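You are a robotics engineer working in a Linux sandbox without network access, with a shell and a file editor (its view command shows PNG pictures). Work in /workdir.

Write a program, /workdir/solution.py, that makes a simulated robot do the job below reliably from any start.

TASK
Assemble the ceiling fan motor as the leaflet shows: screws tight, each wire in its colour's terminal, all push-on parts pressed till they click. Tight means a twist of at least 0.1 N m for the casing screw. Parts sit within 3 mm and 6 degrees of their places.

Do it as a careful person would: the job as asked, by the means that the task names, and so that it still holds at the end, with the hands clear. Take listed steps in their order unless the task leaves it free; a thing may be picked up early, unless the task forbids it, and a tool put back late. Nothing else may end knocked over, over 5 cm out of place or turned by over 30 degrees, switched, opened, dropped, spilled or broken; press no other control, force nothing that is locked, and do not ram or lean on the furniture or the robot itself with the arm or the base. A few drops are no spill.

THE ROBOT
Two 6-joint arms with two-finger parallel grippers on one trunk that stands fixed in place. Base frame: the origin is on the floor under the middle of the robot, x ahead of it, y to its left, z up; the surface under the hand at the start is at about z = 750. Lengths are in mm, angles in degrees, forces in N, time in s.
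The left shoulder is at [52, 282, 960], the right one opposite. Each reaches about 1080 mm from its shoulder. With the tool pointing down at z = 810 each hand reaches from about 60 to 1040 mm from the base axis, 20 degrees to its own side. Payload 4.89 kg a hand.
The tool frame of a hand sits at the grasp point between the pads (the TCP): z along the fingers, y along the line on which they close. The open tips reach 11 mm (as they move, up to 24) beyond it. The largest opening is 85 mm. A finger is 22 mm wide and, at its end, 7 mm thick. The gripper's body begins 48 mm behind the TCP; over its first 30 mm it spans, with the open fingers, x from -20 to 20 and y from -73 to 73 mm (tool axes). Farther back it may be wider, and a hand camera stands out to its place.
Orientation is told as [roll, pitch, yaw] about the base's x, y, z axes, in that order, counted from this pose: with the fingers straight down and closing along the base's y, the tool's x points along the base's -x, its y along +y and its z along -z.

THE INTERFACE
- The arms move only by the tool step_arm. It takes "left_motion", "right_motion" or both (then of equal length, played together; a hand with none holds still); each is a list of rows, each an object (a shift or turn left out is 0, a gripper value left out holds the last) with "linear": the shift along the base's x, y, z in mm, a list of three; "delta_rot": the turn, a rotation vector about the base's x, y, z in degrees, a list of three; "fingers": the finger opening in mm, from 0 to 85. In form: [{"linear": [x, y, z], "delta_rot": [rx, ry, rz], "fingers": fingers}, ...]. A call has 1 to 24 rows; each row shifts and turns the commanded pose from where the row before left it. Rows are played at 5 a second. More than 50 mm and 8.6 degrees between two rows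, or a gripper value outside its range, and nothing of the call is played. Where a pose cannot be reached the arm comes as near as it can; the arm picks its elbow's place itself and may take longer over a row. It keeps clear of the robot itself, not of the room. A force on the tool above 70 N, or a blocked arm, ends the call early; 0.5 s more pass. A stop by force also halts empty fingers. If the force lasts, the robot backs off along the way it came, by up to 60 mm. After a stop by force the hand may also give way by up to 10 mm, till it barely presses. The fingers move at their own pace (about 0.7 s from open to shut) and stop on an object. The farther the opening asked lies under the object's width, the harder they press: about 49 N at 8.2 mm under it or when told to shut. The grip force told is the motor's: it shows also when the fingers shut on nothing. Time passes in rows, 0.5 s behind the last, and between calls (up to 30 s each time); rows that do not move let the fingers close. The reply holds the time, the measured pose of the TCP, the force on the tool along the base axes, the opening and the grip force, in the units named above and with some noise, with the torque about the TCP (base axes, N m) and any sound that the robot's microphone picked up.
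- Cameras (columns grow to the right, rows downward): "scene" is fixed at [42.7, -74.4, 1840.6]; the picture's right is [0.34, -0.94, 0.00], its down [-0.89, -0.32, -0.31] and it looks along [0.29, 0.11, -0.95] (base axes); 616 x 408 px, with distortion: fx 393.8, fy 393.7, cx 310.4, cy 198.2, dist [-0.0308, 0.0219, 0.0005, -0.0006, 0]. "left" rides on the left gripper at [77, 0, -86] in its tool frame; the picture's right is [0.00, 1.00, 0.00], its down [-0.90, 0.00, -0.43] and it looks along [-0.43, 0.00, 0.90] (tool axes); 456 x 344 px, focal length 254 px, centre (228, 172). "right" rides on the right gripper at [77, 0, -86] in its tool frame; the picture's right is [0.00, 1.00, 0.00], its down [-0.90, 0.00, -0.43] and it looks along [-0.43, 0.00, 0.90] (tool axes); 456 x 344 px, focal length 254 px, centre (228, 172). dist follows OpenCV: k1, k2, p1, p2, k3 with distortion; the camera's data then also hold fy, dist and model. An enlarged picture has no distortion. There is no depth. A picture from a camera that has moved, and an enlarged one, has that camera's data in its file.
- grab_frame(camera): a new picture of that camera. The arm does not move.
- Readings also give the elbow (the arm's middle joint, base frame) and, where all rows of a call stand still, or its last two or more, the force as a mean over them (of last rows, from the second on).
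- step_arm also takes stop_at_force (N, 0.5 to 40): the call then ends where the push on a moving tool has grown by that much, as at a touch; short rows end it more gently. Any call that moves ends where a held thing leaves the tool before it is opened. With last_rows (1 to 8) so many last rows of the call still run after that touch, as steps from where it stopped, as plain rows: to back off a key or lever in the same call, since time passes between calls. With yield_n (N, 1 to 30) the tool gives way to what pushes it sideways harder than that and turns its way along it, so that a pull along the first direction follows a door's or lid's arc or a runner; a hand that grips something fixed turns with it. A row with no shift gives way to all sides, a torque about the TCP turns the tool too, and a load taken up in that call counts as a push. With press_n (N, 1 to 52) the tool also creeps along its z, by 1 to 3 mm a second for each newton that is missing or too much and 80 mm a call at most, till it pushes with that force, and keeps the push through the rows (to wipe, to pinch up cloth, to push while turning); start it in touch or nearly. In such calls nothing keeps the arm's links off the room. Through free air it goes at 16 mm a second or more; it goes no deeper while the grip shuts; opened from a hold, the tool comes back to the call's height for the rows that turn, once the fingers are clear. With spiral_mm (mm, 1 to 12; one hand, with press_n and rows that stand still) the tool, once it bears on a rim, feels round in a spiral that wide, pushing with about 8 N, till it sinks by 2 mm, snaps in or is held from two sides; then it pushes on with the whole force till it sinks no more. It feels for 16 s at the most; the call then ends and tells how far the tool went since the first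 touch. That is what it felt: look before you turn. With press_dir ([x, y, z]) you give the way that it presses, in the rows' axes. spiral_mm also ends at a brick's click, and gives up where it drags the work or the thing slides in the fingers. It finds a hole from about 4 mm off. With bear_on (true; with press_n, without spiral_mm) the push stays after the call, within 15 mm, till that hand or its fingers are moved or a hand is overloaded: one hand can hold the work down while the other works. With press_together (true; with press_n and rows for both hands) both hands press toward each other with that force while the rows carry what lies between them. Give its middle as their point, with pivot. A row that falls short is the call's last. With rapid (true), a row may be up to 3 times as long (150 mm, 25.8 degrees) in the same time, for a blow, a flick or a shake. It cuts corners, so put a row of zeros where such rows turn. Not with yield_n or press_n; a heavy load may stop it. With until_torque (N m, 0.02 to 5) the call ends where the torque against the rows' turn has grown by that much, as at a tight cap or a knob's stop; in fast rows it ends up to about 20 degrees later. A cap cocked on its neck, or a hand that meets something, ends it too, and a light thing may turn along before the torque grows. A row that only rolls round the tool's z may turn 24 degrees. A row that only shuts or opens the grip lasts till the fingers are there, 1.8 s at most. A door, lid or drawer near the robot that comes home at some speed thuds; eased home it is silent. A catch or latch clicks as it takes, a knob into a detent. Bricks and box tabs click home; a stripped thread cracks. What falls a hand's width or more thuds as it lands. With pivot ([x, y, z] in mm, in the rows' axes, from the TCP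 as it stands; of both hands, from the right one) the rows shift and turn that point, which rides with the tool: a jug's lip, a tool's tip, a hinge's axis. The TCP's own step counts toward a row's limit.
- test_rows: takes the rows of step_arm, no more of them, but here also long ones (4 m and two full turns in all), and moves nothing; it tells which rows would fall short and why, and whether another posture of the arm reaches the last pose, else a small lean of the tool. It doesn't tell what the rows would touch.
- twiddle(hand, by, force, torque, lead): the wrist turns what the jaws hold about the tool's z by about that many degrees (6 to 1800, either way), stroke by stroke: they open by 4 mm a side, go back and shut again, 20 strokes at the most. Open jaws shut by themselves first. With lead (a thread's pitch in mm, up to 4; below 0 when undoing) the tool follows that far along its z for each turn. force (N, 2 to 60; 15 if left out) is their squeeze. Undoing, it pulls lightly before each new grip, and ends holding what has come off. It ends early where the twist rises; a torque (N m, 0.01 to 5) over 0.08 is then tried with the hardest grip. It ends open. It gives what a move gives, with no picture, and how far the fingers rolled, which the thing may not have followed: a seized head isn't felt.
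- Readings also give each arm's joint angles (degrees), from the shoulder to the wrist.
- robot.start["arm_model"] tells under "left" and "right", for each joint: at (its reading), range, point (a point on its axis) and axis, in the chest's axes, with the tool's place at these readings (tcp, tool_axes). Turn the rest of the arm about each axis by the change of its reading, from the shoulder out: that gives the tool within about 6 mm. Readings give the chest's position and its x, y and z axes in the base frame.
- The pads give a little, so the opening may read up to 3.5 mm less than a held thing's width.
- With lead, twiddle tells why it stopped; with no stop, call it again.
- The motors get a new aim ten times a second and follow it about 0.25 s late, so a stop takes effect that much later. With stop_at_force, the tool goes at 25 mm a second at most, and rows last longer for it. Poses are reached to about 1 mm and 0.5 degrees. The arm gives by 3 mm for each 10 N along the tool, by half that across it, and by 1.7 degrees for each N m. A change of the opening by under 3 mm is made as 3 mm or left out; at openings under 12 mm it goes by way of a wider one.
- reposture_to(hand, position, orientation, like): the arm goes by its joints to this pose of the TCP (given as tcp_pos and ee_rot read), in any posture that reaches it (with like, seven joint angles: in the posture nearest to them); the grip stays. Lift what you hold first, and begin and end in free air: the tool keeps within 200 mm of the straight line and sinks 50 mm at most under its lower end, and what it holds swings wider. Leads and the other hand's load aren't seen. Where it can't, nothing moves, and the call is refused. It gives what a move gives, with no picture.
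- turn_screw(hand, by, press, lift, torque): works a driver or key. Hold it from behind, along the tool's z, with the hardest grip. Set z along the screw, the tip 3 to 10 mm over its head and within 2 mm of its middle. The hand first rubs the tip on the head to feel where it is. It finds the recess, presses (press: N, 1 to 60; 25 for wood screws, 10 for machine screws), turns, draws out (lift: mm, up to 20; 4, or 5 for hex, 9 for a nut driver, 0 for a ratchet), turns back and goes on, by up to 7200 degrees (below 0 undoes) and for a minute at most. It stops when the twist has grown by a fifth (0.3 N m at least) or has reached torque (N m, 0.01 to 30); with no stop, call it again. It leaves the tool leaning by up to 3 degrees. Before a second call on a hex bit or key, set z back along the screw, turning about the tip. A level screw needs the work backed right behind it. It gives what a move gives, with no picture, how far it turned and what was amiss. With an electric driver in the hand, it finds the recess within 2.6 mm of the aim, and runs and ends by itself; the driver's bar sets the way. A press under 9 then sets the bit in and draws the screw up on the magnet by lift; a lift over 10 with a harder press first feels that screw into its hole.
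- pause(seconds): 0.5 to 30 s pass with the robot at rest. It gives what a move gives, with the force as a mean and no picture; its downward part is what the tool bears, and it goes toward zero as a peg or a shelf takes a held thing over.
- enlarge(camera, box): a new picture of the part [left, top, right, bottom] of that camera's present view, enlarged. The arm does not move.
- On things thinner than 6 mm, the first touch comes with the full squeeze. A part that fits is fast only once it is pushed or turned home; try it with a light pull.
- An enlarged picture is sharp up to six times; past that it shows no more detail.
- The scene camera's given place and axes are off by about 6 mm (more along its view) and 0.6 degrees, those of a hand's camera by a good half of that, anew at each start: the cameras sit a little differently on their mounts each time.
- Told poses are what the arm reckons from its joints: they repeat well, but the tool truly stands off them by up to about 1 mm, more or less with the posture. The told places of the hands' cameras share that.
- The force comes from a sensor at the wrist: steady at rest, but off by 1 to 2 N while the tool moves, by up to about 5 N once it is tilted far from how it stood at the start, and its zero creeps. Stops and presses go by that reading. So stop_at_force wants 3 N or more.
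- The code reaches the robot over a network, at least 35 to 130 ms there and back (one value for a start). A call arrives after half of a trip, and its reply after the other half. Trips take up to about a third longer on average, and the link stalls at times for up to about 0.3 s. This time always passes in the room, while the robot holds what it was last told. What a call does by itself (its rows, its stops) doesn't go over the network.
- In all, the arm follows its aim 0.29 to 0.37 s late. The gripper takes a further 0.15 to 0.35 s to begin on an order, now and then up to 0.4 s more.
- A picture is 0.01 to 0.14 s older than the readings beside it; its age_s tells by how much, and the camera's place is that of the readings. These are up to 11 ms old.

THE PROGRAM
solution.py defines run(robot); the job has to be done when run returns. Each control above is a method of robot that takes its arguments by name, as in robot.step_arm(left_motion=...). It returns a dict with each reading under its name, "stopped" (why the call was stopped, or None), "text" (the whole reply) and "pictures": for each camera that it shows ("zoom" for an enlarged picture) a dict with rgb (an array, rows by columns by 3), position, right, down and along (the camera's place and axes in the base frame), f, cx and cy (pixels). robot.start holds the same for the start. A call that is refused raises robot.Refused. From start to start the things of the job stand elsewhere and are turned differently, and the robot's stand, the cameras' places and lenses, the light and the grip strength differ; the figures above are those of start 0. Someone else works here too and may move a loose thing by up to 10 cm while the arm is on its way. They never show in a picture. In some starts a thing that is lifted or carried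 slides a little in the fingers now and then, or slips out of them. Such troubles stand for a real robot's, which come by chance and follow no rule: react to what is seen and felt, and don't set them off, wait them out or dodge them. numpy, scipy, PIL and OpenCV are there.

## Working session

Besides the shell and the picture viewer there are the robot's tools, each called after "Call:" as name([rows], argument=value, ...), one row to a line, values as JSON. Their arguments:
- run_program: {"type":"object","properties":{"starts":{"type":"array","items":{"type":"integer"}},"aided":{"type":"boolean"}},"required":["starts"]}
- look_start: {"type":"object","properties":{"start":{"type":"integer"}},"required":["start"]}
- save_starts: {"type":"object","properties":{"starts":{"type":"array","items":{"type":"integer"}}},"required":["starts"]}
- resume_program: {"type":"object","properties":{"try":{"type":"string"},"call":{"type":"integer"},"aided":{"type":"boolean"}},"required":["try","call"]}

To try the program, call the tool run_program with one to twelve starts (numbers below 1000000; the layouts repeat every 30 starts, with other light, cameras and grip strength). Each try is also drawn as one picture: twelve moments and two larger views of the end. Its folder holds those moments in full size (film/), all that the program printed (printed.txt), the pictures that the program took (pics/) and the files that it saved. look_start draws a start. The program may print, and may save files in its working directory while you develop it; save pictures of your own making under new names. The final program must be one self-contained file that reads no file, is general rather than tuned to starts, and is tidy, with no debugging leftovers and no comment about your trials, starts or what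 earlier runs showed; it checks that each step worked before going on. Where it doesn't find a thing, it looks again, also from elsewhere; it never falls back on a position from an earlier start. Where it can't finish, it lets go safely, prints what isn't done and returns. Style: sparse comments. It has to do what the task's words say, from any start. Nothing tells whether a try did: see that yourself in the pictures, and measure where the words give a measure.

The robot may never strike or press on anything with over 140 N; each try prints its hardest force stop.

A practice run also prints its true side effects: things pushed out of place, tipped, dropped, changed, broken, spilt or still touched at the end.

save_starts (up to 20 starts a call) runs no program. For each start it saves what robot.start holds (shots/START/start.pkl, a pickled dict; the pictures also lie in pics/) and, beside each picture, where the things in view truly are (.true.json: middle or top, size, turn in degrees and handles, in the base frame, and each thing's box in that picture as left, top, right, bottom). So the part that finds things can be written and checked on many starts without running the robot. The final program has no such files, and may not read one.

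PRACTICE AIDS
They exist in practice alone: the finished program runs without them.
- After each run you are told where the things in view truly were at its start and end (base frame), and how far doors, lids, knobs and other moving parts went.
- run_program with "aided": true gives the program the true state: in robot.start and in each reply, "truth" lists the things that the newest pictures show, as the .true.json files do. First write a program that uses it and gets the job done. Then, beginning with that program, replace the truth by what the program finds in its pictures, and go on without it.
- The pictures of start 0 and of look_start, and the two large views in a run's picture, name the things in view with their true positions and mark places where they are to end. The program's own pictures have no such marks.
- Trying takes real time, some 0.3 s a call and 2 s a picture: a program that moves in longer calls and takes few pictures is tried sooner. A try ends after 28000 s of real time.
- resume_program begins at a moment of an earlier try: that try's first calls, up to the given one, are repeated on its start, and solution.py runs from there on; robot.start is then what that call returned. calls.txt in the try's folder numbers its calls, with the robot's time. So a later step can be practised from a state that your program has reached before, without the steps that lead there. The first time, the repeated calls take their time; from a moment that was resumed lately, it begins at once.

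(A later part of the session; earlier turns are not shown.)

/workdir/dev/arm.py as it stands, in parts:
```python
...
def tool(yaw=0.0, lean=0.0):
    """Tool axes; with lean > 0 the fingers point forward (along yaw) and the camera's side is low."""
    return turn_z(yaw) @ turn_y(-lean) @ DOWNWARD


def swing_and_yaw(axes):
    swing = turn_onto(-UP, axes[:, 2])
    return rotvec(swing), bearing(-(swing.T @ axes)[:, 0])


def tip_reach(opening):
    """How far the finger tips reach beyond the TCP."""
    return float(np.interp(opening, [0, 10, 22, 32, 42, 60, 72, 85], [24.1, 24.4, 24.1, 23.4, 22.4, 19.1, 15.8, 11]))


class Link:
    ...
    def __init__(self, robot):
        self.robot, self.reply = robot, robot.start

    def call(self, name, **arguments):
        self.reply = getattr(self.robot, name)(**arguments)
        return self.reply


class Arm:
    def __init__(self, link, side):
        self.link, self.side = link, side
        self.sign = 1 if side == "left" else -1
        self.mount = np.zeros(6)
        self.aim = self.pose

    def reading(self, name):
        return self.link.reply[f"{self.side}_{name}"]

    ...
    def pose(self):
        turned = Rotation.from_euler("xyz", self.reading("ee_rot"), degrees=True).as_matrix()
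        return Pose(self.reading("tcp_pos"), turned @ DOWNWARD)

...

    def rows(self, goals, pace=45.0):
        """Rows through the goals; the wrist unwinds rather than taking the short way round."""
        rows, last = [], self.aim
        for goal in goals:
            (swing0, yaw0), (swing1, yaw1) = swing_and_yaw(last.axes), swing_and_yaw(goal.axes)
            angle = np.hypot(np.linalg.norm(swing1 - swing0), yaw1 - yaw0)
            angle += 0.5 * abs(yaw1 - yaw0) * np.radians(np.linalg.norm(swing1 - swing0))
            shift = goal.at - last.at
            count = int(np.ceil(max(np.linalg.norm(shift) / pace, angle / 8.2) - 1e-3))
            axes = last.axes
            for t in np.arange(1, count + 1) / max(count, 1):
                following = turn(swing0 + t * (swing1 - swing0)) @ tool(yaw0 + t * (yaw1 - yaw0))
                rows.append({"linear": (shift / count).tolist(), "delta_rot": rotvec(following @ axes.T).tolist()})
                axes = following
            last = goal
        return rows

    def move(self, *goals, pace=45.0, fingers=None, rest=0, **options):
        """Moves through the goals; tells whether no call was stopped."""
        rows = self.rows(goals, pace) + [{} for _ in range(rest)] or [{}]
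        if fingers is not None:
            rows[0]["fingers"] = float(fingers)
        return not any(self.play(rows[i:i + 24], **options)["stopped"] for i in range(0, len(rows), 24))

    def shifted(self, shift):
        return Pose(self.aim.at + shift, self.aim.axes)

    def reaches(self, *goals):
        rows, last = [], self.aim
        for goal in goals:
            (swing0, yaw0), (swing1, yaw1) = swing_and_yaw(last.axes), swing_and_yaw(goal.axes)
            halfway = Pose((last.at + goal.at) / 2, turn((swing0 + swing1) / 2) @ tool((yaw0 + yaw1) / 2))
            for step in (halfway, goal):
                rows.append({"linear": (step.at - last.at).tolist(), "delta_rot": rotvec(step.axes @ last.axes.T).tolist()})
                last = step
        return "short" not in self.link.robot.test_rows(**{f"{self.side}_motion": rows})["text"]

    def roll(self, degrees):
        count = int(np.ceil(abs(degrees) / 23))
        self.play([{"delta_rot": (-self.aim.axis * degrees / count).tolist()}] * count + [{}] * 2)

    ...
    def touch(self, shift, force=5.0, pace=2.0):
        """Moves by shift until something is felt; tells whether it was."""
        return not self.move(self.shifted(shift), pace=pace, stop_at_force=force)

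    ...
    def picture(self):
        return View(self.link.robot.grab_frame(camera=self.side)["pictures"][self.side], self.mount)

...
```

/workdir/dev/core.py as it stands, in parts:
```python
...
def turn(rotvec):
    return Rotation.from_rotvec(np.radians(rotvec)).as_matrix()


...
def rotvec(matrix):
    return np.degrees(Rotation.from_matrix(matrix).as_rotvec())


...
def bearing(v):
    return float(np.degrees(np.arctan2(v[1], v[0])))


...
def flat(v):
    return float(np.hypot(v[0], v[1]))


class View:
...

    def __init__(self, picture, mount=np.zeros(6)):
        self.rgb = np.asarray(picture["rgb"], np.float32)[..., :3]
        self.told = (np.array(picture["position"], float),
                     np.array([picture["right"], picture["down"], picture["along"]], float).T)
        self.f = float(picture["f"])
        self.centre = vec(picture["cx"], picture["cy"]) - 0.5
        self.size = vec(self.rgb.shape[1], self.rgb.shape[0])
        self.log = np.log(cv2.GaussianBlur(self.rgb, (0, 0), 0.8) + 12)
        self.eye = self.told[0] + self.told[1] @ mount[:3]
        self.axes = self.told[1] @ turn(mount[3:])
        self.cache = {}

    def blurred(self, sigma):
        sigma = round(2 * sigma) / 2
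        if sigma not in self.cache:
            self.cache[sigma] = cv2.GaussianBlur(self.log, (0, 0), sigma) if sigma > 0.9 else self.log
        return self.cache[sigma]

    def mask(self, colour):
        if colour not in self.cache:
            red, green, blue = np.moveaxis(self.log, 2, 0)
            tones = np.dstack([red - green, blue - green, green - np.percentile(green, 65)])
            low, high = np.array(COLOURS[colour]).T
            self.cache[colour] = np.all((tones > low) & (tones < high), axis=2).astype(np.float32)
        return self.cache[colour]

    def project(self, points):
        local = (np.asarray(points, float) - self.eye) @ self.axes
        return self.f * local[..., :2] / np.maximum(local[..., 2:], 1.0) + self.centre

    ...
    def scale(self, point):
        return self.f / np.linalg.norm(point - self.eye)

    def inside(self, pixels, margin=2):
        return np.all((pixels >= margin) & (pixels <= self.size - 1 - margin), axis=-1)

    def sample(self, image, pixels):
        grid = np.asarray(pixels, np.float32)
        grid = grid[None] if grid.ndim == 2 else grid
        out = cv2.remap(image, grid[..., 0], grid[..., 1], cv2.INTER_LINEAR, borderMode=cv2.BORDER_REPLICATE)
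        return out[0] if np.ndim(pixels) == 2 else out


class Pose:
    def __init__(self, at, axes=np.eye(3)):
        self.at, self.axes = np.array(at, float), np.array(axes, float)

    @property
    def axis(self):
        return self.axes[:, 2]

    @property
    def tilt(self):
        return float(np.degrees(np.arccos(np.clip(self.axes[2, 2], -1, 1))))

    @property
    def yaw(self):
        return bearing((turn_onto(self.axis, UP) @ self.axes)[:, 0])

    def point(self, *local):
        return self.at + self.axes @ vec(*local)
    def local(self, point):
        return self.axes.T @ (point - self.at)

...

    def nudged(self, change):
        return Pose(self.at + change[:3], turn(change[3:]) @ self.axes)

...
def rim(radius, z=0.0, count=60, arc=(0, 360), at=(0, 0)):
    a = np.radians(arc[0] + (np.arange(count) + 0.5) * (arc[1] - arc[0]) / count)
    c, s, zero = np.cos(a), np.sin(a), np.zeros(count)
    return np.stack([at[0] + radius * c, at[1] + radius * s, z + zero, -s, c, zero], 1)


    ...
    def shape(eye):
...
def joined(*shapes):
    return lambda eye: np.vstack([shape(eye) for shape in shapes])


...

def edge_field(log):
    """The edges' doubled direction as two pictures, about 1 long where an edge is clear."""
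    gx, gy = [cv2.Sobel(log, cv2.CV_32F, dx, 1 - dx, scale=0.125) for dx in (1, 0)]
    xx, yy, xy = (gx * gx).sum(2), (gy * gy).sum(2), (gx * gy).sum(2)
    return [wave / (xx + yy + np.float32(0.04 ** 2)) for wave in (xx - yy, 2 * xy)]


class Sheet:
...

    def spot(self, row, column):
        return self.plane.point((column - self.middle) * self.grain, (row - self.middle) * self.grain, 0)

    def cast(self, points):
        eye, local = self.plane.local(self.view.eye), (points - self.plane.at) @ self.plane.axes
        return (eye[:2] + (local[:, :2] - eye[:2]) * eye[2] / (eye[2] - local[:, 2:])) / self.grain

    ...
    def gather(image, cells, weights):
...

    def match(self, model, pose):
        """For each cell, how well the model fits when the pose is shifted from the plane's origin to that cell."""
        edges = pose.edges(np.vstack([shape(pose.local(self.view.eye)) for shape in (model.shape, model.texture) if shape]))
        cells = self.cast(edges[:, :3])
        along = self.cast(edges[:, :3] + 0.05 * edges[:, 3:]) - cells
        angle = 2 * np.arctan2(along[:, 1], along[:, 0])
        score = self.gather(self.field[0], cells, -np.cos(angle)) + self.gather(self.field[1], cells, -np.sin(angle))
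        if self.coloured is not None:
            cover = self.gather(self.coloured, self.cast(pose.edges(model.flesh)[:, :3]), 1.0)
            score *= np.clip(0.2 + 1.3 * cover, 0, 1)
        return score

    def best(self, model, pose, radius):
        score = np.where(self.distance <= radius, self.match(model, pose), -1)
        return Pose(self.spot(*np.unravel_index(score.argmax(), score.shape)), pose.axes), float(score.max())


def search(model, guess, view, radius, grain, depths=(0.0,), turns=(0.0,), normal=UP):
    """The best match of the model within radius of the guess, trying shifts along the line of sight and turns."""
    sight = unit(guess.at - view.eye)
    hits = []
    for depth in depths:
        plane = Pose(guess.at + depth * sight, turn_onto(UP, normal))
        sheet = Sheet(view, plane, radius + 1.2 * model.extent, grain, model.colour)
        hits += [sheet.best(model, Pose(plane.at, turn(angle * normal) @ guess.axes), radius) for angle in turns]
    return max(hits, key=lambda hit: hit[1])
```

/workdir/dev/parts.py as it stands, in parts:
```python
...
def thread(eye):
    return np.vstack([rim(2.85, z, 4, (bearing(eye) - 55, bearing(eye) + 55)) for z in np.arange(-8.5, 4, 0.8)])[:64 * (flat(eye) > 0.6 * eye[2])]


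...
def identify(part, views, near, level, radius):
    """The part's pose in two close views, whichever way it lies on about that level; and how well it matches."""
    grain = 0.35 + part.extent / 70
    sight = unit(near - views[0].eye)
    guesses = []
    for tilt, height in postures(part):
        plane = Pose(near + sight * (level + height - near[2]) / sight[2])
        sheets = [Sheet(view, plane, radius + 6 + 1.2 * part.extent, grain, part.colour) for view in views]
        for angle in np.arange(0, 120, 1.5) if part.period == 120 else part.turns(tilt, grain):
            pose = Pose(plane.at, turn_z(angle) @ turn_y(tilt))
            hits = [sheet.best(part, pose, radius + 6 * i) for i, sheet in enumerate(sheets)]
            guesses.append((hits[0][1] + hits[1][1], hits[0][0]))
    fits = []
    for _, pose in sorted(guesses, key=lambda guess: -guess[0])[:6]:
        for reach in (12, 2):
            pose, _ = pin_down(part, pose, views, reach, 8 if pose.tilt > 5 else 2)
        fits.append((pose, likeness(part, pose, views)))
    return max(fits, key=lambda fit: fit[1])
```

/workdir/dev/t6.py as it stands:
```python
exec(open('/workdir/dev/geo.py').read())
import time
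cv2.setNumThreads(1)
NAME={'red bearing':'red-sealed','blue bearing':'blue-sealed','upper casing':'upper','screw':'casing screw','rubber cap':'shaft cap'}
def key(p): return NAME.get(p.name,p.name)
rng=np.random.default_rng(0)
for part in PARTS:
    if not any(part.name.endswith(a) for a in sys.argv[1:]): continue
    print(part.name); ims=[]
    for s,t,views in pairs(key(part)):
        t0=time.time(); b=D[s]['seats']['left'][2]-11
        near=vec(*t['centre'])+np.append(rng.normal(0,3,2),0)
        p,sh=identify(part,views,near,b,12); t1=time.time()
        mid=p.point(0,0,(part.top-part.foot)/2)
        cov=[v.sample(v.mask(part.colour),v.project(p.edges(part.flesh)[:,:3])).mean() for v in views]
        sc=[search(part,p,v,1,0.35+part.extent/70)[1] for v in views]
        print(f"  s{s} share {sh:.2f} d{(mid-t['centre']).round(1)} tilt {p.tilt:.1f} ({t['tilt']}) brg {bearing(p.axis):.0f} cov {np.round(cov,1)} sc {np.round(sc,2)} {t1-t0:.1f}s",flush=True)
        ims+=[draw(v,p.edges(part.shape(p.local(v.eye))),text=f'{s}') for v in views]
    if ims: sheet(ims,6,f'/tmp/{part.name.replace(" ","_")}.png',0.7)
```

View /workdir/m.png

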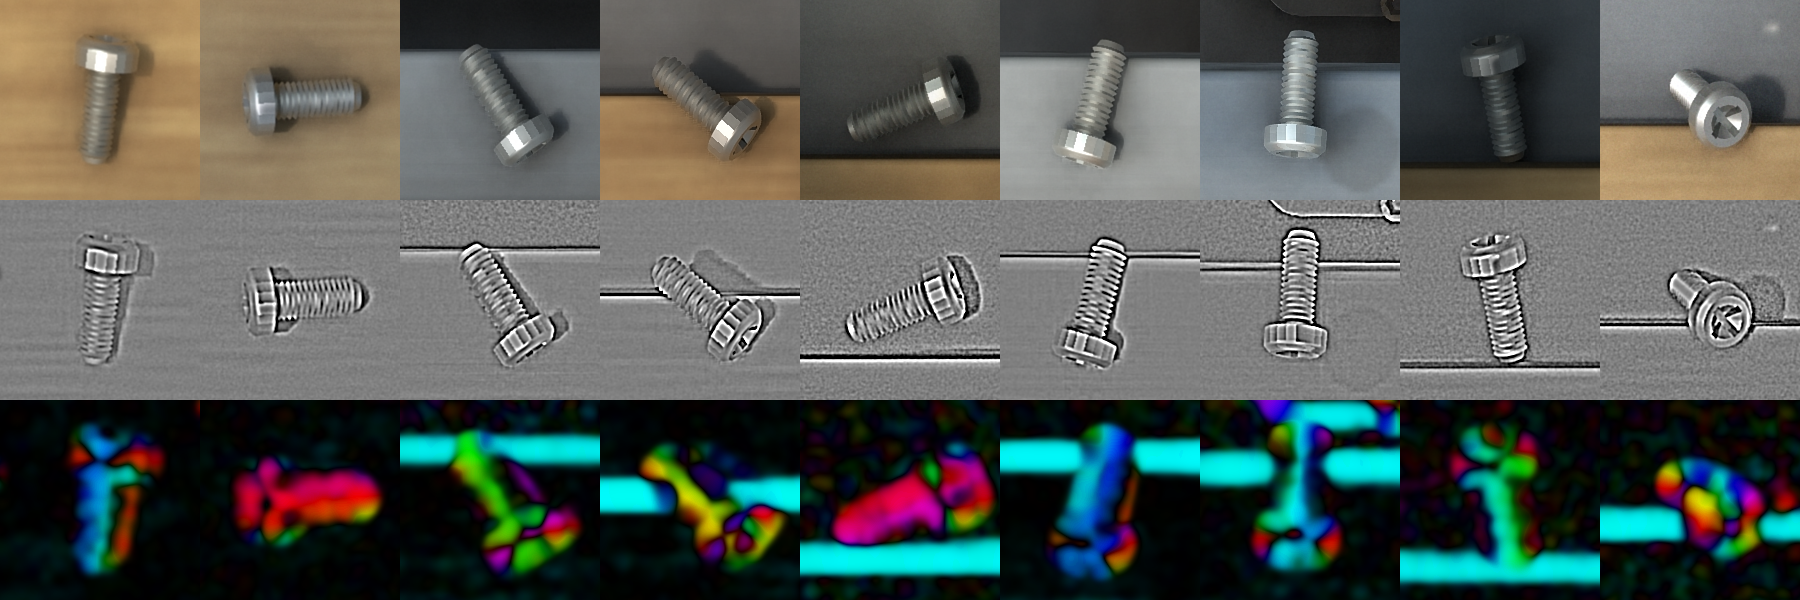

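```bash
cd /workdir; python3 - <<'E'
s=open('dev/core.py').read()
a=s.index('def edge_field'); b=s.index('    def spot(self, row')
s=s[:a]+'''def edge_field(log, faint=0.04):
    """The edges' doubled direction as two pictures, about 1 long where an edge is clear."""
    gx, gy = [cv2.Sobel(log, cv2.CV_32F, dx, 1 - dx, scale=0.125) for dx in (1, 0)]
    xx, yy, xy = (gx * gx).sum(2), (gy * gy).sum(2), (gx * gy).sum(2)
    return [wave / (xx + yy + np.float32(faint ** 2)) for wave in (xx - yy, 2 * xy)]


FAINT=0.025
class Sheet:
    """A view redrawn on the xy plane of a pose, half (mm) to each side, for matching a part by edge direction."""

    def __init__(self, view, part, plane, half, grain):
        self.view, self.part, self.plane, self.grain = view, part, plane, grain
        self.middle = int(np.ceil((half + 1.2 * part.extent) / grain))
        self.textured = part.texture and view.scale(plane.at) > 4
        fine = 3 if self.textured else 1
        x, y = np.meshgrid(*[np.arange(-self.middle * fine, self.middle * fine + 1) * grain / fine] * 2)
        pixels = view.project(plane.at + x[..., None] * plane.axes[:, 0] + y[..., None] * plane.axes[:, 1])
        log = view.sample(view.blurred(0.5 * grain / fine * view.scale(plane.at)), pixels)
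        field = edge_field(log, FAINT if self.textured else 0.04)
        pixels = pixels[::fine, ::fine]
        valid = view.inside(pixels, 3)
        self.field = [cv2.blur(wave, (fine, fine))[::fine, ::fine] * valid for wave in field]
        self.coloured = view.sample(view.mask(part.colour), pixels) * valid if part.colour else None
        self.distance = np.hypot(x, y)[::fine, ::fine]

'''+s[b:]
s=s.replace('def match(self, model, pose)','def match(self, pose)').replace('''        edges = pose.edges(np.vstack([shape(pose.local(self.view.eye)) for shape in (model.shape, model.texture) if shape]))''','''        shape = joined(self.part.shape, self.part.texture) if self.textured else self.part.shape
        edges = pose.edges(shape(pose.local(self.view.eye)))''').replace('pose.edges(model.flesh)','pose.edges(self.part.flesh)').replace('def best(self, model, pose, radius)','def best(self, pose, radius)').replace('self.match(model, pose)','self.match(pose)')
s=s.replace('Sheet(view, plane, radius + 1.2 * model.extent, grain, model.colour)','Sheet(view, part, plane, radius, grain)').replace('sheet.best(model, ','sheet.best(').replace('def search(model,','def search(part,').replace('of the model within','of the part within').replace('how well the model fits','how well the part fits')
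open('dev/core.py','w').write(s)
s=open('dev/parts.py').read()
s=s.replace('Sheet(view, plane, radius + 6 + 1.2 * part.extent, grain, part.colour)','Sheet(view, part, plane, radius + 6, grain)').replace('sheet.best(part, ','sheet.best(')
open('dev/parts.py','w').write(s)
E
python3 dev/t6.py screw
```

```text
screw
  s0 share 0.23 d[-3.9  5.8 -8.1] tilt 2.5 (79) brg 101 cov [1. 1.] sc [0.19 0.31] 1.8s
  s0 share 0.29 d[-2.1  1.6 -9.9] tilt 30.4 (79) brg -174 cov [0.9 0.5] sc [0.22 0.4 ] 1.8s
  s0 share 0.26 d[-0.4  0.4 -0.8] tilt 77.5 (79) brg 143 cov [1.  0.9] sc [0.2  0.29] 1.8s
  s1 share 0.25 d[-1.6  7.6 -7.5] tilt 1.4 (79) brg 127 cov [1.  0.6] sc [0.34 0.21] 1.8s
  s1 share 0.26 d[ 0.3  0.4 -0.2] tilt 82.4 (79) brg -97 cov [1. 1.] sc [0.26 0.26] 1.8s
  s2 share 0.21 d[ 1.2 -2.1 -7.5] tilt 29.5 (79) brg -103 cov [1.  0.9] sc [0.3  0.16] 1.9s
  s2 share 0.32 d[ 0.   0.2 -0.6] tilt 80.3 (79) brg 170 cov [1. 1.] sc [0.23 0.37] 1.8s
  s2 share 0.28 d[-0.7 -0.4  0. ] tilt 80.5 (79) brg -153 cov [1. 1.] sc [0.27 0.26] 1.9s
  s3 share 0.20 d[-5.7 -1.5  4.2] tilt 2.9 (79) brg 6 cov [1. 1.] sc [0.26 0.16] 2.0s
  s3 share 0.28 d[ -2.5   1.7 -11.1] tilt 30.0 (79) brg -162 cov [0.9 0.8] sc [0.21 0.4 ] 1.9s
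  s3 share 0.19 d[ 4.9  4.7 -8. ] tilt 28.7 (79) brg -103 cov [1.  0.8] sc [0.2  0.22] 1.8s
  s4 share 0.28 d[-0.1  0.6  0.2] tilt 80.2 (79) brg 11 cov [1. 1.] sc [0.19 0.35] 1.8s
  s4 share 0.25 d[-5.1 -2.1  0.9] tilt 1.5 (79) brg -55 cov [1.  0.9] sc [0.33 0.21] 1.8s
  s4 share 0.25 d[-0.5 -0.1 -1. ] tilt 81.1 (79) brg -104 cov [1. 1.] sc [0.27 0.22] 1.8s
  s5 share 0.17 d[ 2.2  4.3 -7.1] tilt 29.5 (79) brg -106 cov [0.6 1. ] sc [0.18 0.22] 1.8s
  s5 share 0.18 d[ 7.4  4.9 -8.9] tilt 27.1 (72) brg 171 cov [0.9 1. ] sc [0.19 0.22] 1.8s
  s5 share 0.24 d[-2.4  8.9 -5.9] tilt 0.7 (79) brg 153 cov [1.  0.6] sc [0.35 0.21] 1.8s
  s6 share 0.26 d[ 0.   0.7 -1. ] tilt 79.2 (79) brg 142 cov [1.  0.9] sc [0.2 0.3] 1.8s
  s6 share 0.18 d[-0.5 -2.9 -5.4] tilt 30.4 (79) brg -139 cov [1.  0.8] sc [0.2 0.2] 1.9s
  s6 share 0.22 d[ 1.4 10.1 -4.8] tilt 33.6 (79) brg -144 cov [1.  0.8] sc [0.27 0.2 ] 1.8s
  s7 share 0.27 d[ -1.7   0.5 -10.7] tilt 30.1 (79) brg 162 cov [1.  0.6] sc [0.18 0.38] 1.8s
  s7 share 0.22 d[ 0.5  0.2 -3.1] tilt 82.2 (79) brg -138 cov [1.  0.9] sc [0.25 0.21] 1.8s
  s7 share 0.27 d[ -2.2  11.2 -10.8] tilt 27.7 (79) brg -119 cov [1. 1.] sc [0.27 0.3 ] 1.9s
  s8 share 0.25 d[ 12.7  -0.5 -24. ] tilt 26.9 (78) brg -164 cov [1. 1.] sc [0.2  0.34] 1.9s
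  s8 share 0.22 d[ 5.   0.7 -5. ] tilt 23.9 (74) brg -160 cov [1. 1.] sc [0.17 0.33] 1.9s
  s8 share 0.27 d[  8.1   2.6 -16.9] tilt 26.3 (79) brg -146 cov [1.  0.6] sc [0.2  0.37] 1.9s
  s9 share 0.27 d[-10.3  -3.    6.5] tilt 27.1 (79) brg 163 cov [1.  0.7] sc [0.18 0.38] 1.9s
  s9 share 0.23 d[-1.7  0.1  7.3] tilt 27.4 (79) brg -175 cov [1. 1.] sc [0.14 0.33] 1.9s
  s9 share 0.37 d[ 0.2  0.5 -0.1] tilt 31.4 (31) brg 53 cov [1. 1.] sc [0.34 0.39] 1.9s
```

```bash
cd /workdir; python3 - <<'E'
s=open('dev/core.py').read()
a=s.index('def edge_field'); b=s.index('    def spot(self, row')
s=s[:a]+'''def edge_field(log, faint=0.04, pool=0.0):
    """The edges' doubled direction as two pictures, about 1 long where an edge is clear."""
    gx, gy = [cv2.Sobel(log, cv2.CV_32F, dx, 1 - dx, scale=0.125) for dx in (1, 0)]
    xx, yy, xy = [cv2.GaussianBlur(w.sum(2), (0, 0), pool) if pool else w.sum(2) for w in (gx * gx, gy * gy, gx * gy)]
    return [wave / (xx + yy + np.float32(faint ** 2)) for wave in (xx - yy, 2 * xy)]


class Sheet:
    """A view redrawn on the xy plane of a pose, half (mm) to each side, for matching a part by edge direction."""

    def __init__(self, view, part, plane, half, grain):
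        self.view, self.part, self.plane, self.grain = view, part, plane, grain
        self.middle = int(np.ceil((half + 1.2 * part.extent) / grain))
        pixels, scale = self.grid(1), view.scale(plane.at)
        valid = view.inside(pixels, 3)
        self.field = [wave * valid for wave in edge_field(view.sample(view.blurred(0.5 * grain * scale), pixels))]
        self.coloured = view.sample(view.mask(part.colour), pixels) * valid if part.colour else None
        self.distance = grain * np.hypot(*(np.indices(valid.shape) - self.middle))
        self.ripples = None
        if part.texture and scale > 4:
            detail = view.sample(view.log - view.blurred(0.3 * scale), self.grid(3))
            self.ripples = [wave[::3, ::3] * valid for wave in edge_field(detail, 0.008, 1.5 / grain)]

    def grid(self, fine):
        x, y = np.meshgrid(*[np.arange(-self.middle * fine, self.middle * fine + 1) * self.grain / fine] * 2)
        return self.view.project(self.plane.at + np.dstack([x, y]) @ self.plane.axes[:, :2].T)

'''+s[b:]
a=s.index('    def match(self, pose)'); b=s.index('    def best(self')
s=s[:a]+'''    def agreement(self, field, edges):
        cells = self.cast(edges[:, :3])
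        along = self.cast(edges[:, :3] + 0.05 * edges[:, 3:]) - cells
        angle = 2 * np.arctan2(along[:, 1], along[:, 0])
        return -self.gather(field[0], cells, np.cos(angle)) - self.gather(field[1], cells, np.sin(angle))

    def match(self, pose):
        """For each cell, how well the part fits when the pose is shifted from the plane's origin to that cell."""
        eye = pose.local(self.view.eye)
        score = self.agreement(self.field, pose.edges(self.part.shape(eye)))
        if self.ripples:
            share = 0.4 * np.clip(2 * flat(eye) / np.linalg.norm(eye) - 0.8, 0, 1)
            score += share * self.agreement(self.ripples, pose.edges(self.part.texture(eye)))
        if self.coloured is not None:
            cover = self.gather(self.coloured, self.cast(pose.edges(self.part.flesh)[:, :3]), 1.0)
            score *= np.clip(0.2 + 1.3 * cover, 0, 1)
        return score

'''+s[b:]
open('dev/core.py','w').write(s)
s=open('dev/parts.py').read()
s=s.replace("""rim(2.85, z, 4, (bearing(eye) - 55, bearing(eye) + 55)) for z in np.arange(-8.5, 4, 0.8)])[:64 * (flat(eye) > 0.6 * eye[2])]""","""rim(2.85, z, 3, (bearing(eye) - 45, bearing(eye) + 45)) for z in range(-9, 4)])""")
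open('dev/parts.py','w').write(s)
E
python3 dev/t6.py screw
```

```text
screw
  s0 share 0.74 d[-0.1  0.9 -0. ] tilt 80.3 (79) brg 128 cov [1. 1.] sc [0.73 0.7 ] 2.6s
  s0 share 0.66 d[-0.3 -0.   0.3] tilt 79.2 (79) brg 172 cov [1.  0.9] sc [0.71 0.59] 2.5s
  s0 share 0.63 d[-0.3  0.3 -0.5] tilt 79.3 (79) brg 143 cov [1.  0.9] sc [0.67 0.6 ] 2.4s
  s1 share 0.75 d[ 0.6  0.7 -0. ] tilt 80.6 (79) brg 108 cov [1. 1.] sc [0.76 0.69] 2.4s
  s1 share 0.76 d[ 0.3  0.3 -0.1] tilt 81.7 (79) brg -98 cov [1. 1.] sc [0.75 0.73] 2.5s
  s2 share 0.73 d[-0.2  0.1 -0.8] tilt 83.5 (79) brg -86 cov [1. 1.] sc [0.7  0.74] 2.4s
  s2 share 0.74 d[ 0.   0.2 -0.6] tilt 80.3 (79) brg 170 cov [1. 1.] sc [0.73 0.72] 2.4s
  s2 share 0.74 d[-0.7 -0.4  0. ] tilt 80.5 (79) brg -153 cov [1. 1.] sc [0.79 0.71] 2.4s
  s3 share 0.67 d[-0.1  0.  -0.4] tilt 82.5 (79) brg -170 cov [1. 1.] sc [0.75 0.56] 2.4s
  s3 share 0.66 d[-0.3  0.4 -1. ] tilt 79.9 (79) brg -179 cov [1. 1.] sc [0.7  0.61] 2.3s
  s3 share 0.64 d[ 0.8  0.2 -0.7] tilt 79.0 (79) brg 35 cov [1. 1.] sc [0.58 0.67] 2.4s
  s4 share 0.79 d[-0.   0.6  0.2] tilt 79.5 (79) brg 11 cov [1. 1.] sc [0.71 0.84] 2.4s
  s4 share 0.68 d[-0.1 -0.5 -0.5] tilt 80.5 (79) brg -135 cov [1. 1.] sc [0.71 0.68] 2.4s
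  s4 share 0.73 d[-0.6 -0.2 -0.9] tilt 80.6 (79) brg -104 cov [1. 1.] sc [0.74 0.71] 2.4s
  s5 share 0.75 d[0.5 0.6 0.1] tilt 81.3 (79) brg -79 cov [1. 1.] sc [0.75 0.74] 2.3s
  s5 share 0.73 d[0.6 0.4 0.5] tilt 73.5 (72) brg 53 cov [1. 1.] sc [0.64 0.78] 2.4s
  s5 share 0.77 d[-0.2  1.5 -0.4] tilt 80.4 (79) brg 107 cov [1. 1.] sc [0.79 0.72] 2.4s
  s6 share 0.65 d[ 0.   0.7 -1. ] tilt 79.2 (79) brg 142 cov [1.  0.9] sc [0.65 0.64] 2.4s
  s6 share 0.60 d[-0.2 -0.2 -0.9] tilt 80.2 (79) brg -118 cov [1. 1.] sc [0.67 0.54] 2.4s
  s6 share 0.77 d[ 1.1  0.4 -0.7] tilt 82.0 (79) brg 111 cov [1. 1.] sc [0.8  0.74] 2.4s
  s7 share 0.62 d[ 0.2  0.5 -0.4] tilt 79.6 (79) brg 170 cov [1.  0.9] sc [0.63 0.61] 2.4s
  s7 share 0.71 d[-0.1 -0.1 -1.8] tilt 80.9 (79) brg -139 cov [1. 1.] sc [0.73 0.66] 2.4s
  s7 share 0.69 d[-0.1  0.7 -1.3] tilt 82.6 (79) brg 121 cov [1. 1.] sc [0.76 0.69] 2.4s
  s8 share 0.72 d[ 0.8 -1.   1.5] tilt 78.4 (78) brg -16 cov [1. 1.] sc [0.65 0.79] 2.4s
  s8 share 0.81 d[-0.4 -0.4 -1.7] tilt 75.3 (74) brg -4 cov [1. 1.] sc [0.79 0.8 ] 2.4s
  s8 share 0.78 d[ 0.1 -0.5 -2.3] tilt 83.4 (79) brg 17 cov [1. 1.] sc [0.76 0.8 ] 2.4s
  s9 share 0.78 d[-0.2  0.  -0.4] tilt 80.6 (79) brg -168 cov [1.  0.9] sc [0.85 0.65] 2.4s
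  s9 share 0.76 d[ 0.3  0.4 -0.2] tilt 80.7 (79) brg -5 cov [1. 1.] sc [0.71 0.81] 2.4s
  s9 share 0.71 d[ 0.2  0.5 -0.1] tilt 31.3 (31) brg 53 cov [1. 1.] sc [0.67 0.68] 2.5s
```

```bash
cd /workdir; python3 - <<'E'
s=open('dev/core.py').read()
s=s.replace('''    def __init__(self, picture, mount=np.zeros(6)):''','''    def __init__(self, picture, mount=np.zeros(6), offset=np.zeros(3)):''')
s=s.replace('''self.told = (np.array(picture["position"], float),''','''self.told = (np.array(picture["position"], float) + offset,''')
s=s.replace('''    def blurred(self, sigma):''','''    def rebase(self, frame):
        self.eye, self.axes = frame.local(self.eye), frame.axes.T @ self.axes
        return self

    def blurred(self, sigma):''')
open('dev/core.py','w').write(s)

s=open('dev/arm.py').read()
s=s.replace('''        self.mount = np.zeros(6)
        self.aim''','''        self.mount, self.offset = np.zeros(6), np.zeros(3)
        self.load = None
        self.aim''')
s=s.replace('Pose(self.reading("tcp_pos"), turned','Pose(self.reading("tcp_pos") + self.offset, turned')
s=s.replace('self.mount)','self.mount, self.offset)')
s=s.replace('''def tip_reach''','''def between(a, b, t):
    """A tool pose on the way from a to b; the wrist unwinds rather than taking the short way round."""
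    (swing0, yaw0), (swing1, yaw1) = swing_and_yaw(a.axes), swing_and_yaw(b.axes)
    return Pose(a.at + t * (b.at - a.at), turn(swing0 + t * (swing1 - swing0)) @ tool(yaw0 + t * (yaw1 - yaw0)))


def stages(a, b, pace):
    """Tool poses after a up to b, at most pace (mm) and one row's turn apart."""
    marks = [between(a, b, t).axes for t in np.linspace(0, 1, 5)]
    angle = 4 * max(np.linalg.norm(rotvec(q @ p.T)) for p, q in zip(marks, marks[1:]))
    count = int(np.ceil(max(np.linalg.norm(b.at - a.at) / pace, angle / 8.0) - 1e-3))
    return [between(a, b, (i + 1) / count) for i in range(count)]


def rows_through(poses):
    return [{"linear": (b.at - a.at).tolist(), "delta_rot": rotvec(b.axes @ a.axes.T).tolist()}
            for a, b in zip(poses, poses[1:])]


def tip_reach''')
a=s.index('    def rows(self'); b=s.index('    def move(self')
s=s[:a]+s[b:]
s=s.replace('''        rows = self.rows(goals, pace) + [{} for _ in range(rest)] or [{}]
''','''        poses = [self.aim]
        for goal in goals:
            poses += stages(poses[-1], goal, pace)
        rows = rows_through(poses) + [{} for _ in range(rest)] or [{}]
''')
a=s.index('    def shifted(self'); b=s.index('    def roll(self')
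s=s[:a]+'''    def reaches(self, *goals):
        poses = [self.aim]
        for goal in goals:
            poses += [between(poses[-1], goal, 0.5), goal]
        return "short" not in self.link.robot.test_rows(**{f"{self.side}_motion": rows_through(poses)})["text"]

'''+s[b:]
s=s.replace('self.move(self.shifted(shift)','self.move(self.aim.shifted(shift)')
s=s.replace('''        self.robot, self.reply = robot, robot.start
''','''        self.robot, self.reply = robot, robot.start
        self.clicks = 0
''').replace('''        return self.reply
''','''        self.clicks += any(f"heard: {sound}" in self.reply["text"] for sound in ("snap", "click"))
        return self.reply
''')
s=s.replace('''    @property
    def force(self):''','''    @property
    def yaw(self):
        return swing_and_yaw(self.aim.axes)[1]

    @property
    def force(self):''')
open('dev/arm.py','w').write(s)

s=open('dev/core.py').read()
s=s.replace('''    def nudged(self''','''    def shifted(self, shift):
        return Pose(self.at + shift, self.axes)

    def nudged(self''')
open('dev/core.py','w').write(s)
E
sed -n '/^def tip_reach/,$p' dev/arm.py | head -120; head -30 runs/016_start0/calls.txt; grep -h -o "heard[^.]*" -r runs/*/printed.txt | sort | uniq -c
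```

```text
def tip_reach(opening):
    """How far the finger tips reach beyond the TCP."""
    return float(np.interp(opening, [0, 10, 22, 32, 42, 60, 72, 85], [24.1, 24.4, 24.1, 23.4, 22.4, 19.1, 15.8, 11]))


class Link:
    """The robot and its latest reply."""

    def __init__(self, robot):
        self.robot, self.reply = robot, robot.start
        self.clicks = 0

    def call(self, name, **arguments):
        self.reply = getattr(self.robot, name)(**arguments)
        self.clicks += any(f"heard: {sound}" in self.reply["text"] for sound in ("snap", "click"))
        return self.reply


class Arm:
    def __init__(self, link, side):
        self.link, self.side = link, side
        self.sign = 1 if side == "left" else -1
        self.mount, self.offset = np.zeros(6), np.zeros(3)
        self.load = None
        self.aim = self.pose

    def reading(self, name):
        return self.link.reply[f"{self.side}_{name}"]

    @property
    def pose(self):
        turned = Rotation.from_euler("xyz", self.reading("ee_rot"), degrees=True).as_matrix()
        return Pose(self.reading("tcp_pos") + self.offset, turned @ DOWNWARD)

    @property
    def yaw(self):
        return swing_and_yaw(self.aim.axes)[1]

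    @property
    def force(self):
        return np.array(self.reading("force"), float)

    @property
    def opening(self):
        return float(self.reading("opening"))

    def play(self, rows, **options):
        """Plays rows and keeps track of the commanded pose."""
        reply = self.link.call("step_arm", **{f"{self.side}_motion": rows}, **options)
        for row in rows:
            self.aim = self.aim.nudged(np.append(row.get("linear", np.zeros(3)), row.get("delta_rot", np.zeros(3))))
        pose = self.pose
        if options or reply["stopped"]:
            way = sum(np.array(row.get("linear", np.zeros(3))) for row in rows)
            way = unit(way) if np.any(way) else pose.axis
            self.aim.at += way * ((pose.at - self.aim.at) @ way)
        if np.linalg.norm(self.aim.at - pose.at) > 2 or np.linalg.norm(rotvec(self.aim.axes @ pose.axes.T)) > 1.5:
            self.aim = pose
        return reply

    def move(self, *goals, pace=45.0, fingers=None, rest=0, **options):
        """Moves through the goals; tells whether no call was stopped."""
        poses = [self.aim]
        for goal in goals:
            poses += stages(poses[-1], goal, pace)
        rows = rows_through(poses) + [{} for _ in range(rest)] or [{}]
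        if fingers is not None:
            rows[0]["fingers"] = float(fingers)
        return not any(self.play(rows[i:i + 24], **options)["stopped"] for i in range(0, len(rows), 24))

    def reaches(self, *goals):
        poses = [self.aim]
        for goal in goals:
            poses += [between(poses[-1], goal, 0.5), goal]
        return "short" not in self.link.robot.test_rows(**{f"{self.side}_motion": rows_through(poses)})["text"]

    def roll(self, degrees):
        count = int(np.ceil(abs(degrees) / 23))
        self.play([{"delta_rot": (-self.aim.axis * degrees / count).tolist()}] * count + [{}] * 2)

    def grip(self, opening):
        self.play([{"fingers": float(opening)}])

    def touch(self, shift, force=5.0, pace=2.0):
        """Moves by shift until something is felt; tells whether it was."""
        return not self.move(self.aim.shifted(shift), pace=pace, stop_at_force=force)

    def press(self, force, rows=5, **options):
        return self.play([{}] * rows, press_n=force, **options)

    def picture(self):
        return View(self.link.robot.grab_frame(camera=self.side)["pictures"][self.side], self.mount, self.offset)

    def enlarged(self, middle, half_height):
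        half = vec(456 / 344, 1) * np.clip(half_height, 24, 171)
        middle = np.clip(middle, half, vec(456, 344) - half)
        box = [float(v) for v in (*(middle - half), *(middle + half))]
        return View(self.link.robot.enlarge(camera=self.side, box=box)["pictures"]["zoom"], self.mount, self.offset)

    def close_up(self, point, height):
        """An enlarged picture that covers height (mm) around the point."""
        local = turn(self.mount[3:]).T @ (CAMERA_AXES.T @ (self.pose.local(point) - CAMERA_AT) - self.mount[:3])
        distance = np.linalg.norm(local)
        return self.enlarged(vec(228, 172) + 253.5 * local[:2] / local[2], 127 * height * distance ** 0.5 / local[2] ** 1.5)


def viewpoint(point, distance, yaw=0.0, lean=0.0, slant=CAMERA_LEAN):
    """The tool pose that shows the point from that distance, slant degrees off the tool's axis."""
    axes = tool(yaw, lean)
    return Pose(point - axes @ (CAMERA_AT + distance * turn_y(-slant) @ UP), axes)
1 1.9 s step_arm
2 4.0 s step_arm
3 4.0 s grab_frame
4 6.7 s step_arm
5 6.7 s enlarge
6 8.9 s step_arm
7 9.0 s enlarge
8 12.2 s step_arm
9 12.2 s enlarge
10 14.5 s step_arm
11 16.4 s step_arm
12 16.4 s enlarge
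13 18.4 s step_arm
14 18.4 s enlarge
15 20.5 s step_arm
16 20.5 s enlarge
17 22.5 s step_arm
18 22.6 s enlarge
19 24.4 s step_arm
20 24.5 s enlarge
21 26.6 s step_arm
22 26.6 s enlarge
23 26.7 s enlarge
24 28.6 s step_arm
25 28.6 s enlarge
26 28.7 s enlarge
27 31.0 s step_arm
28 35.0 s step_arm
29 35.1 s enlarge
30 37.3 s step_arm
      1 heard: snap 
```

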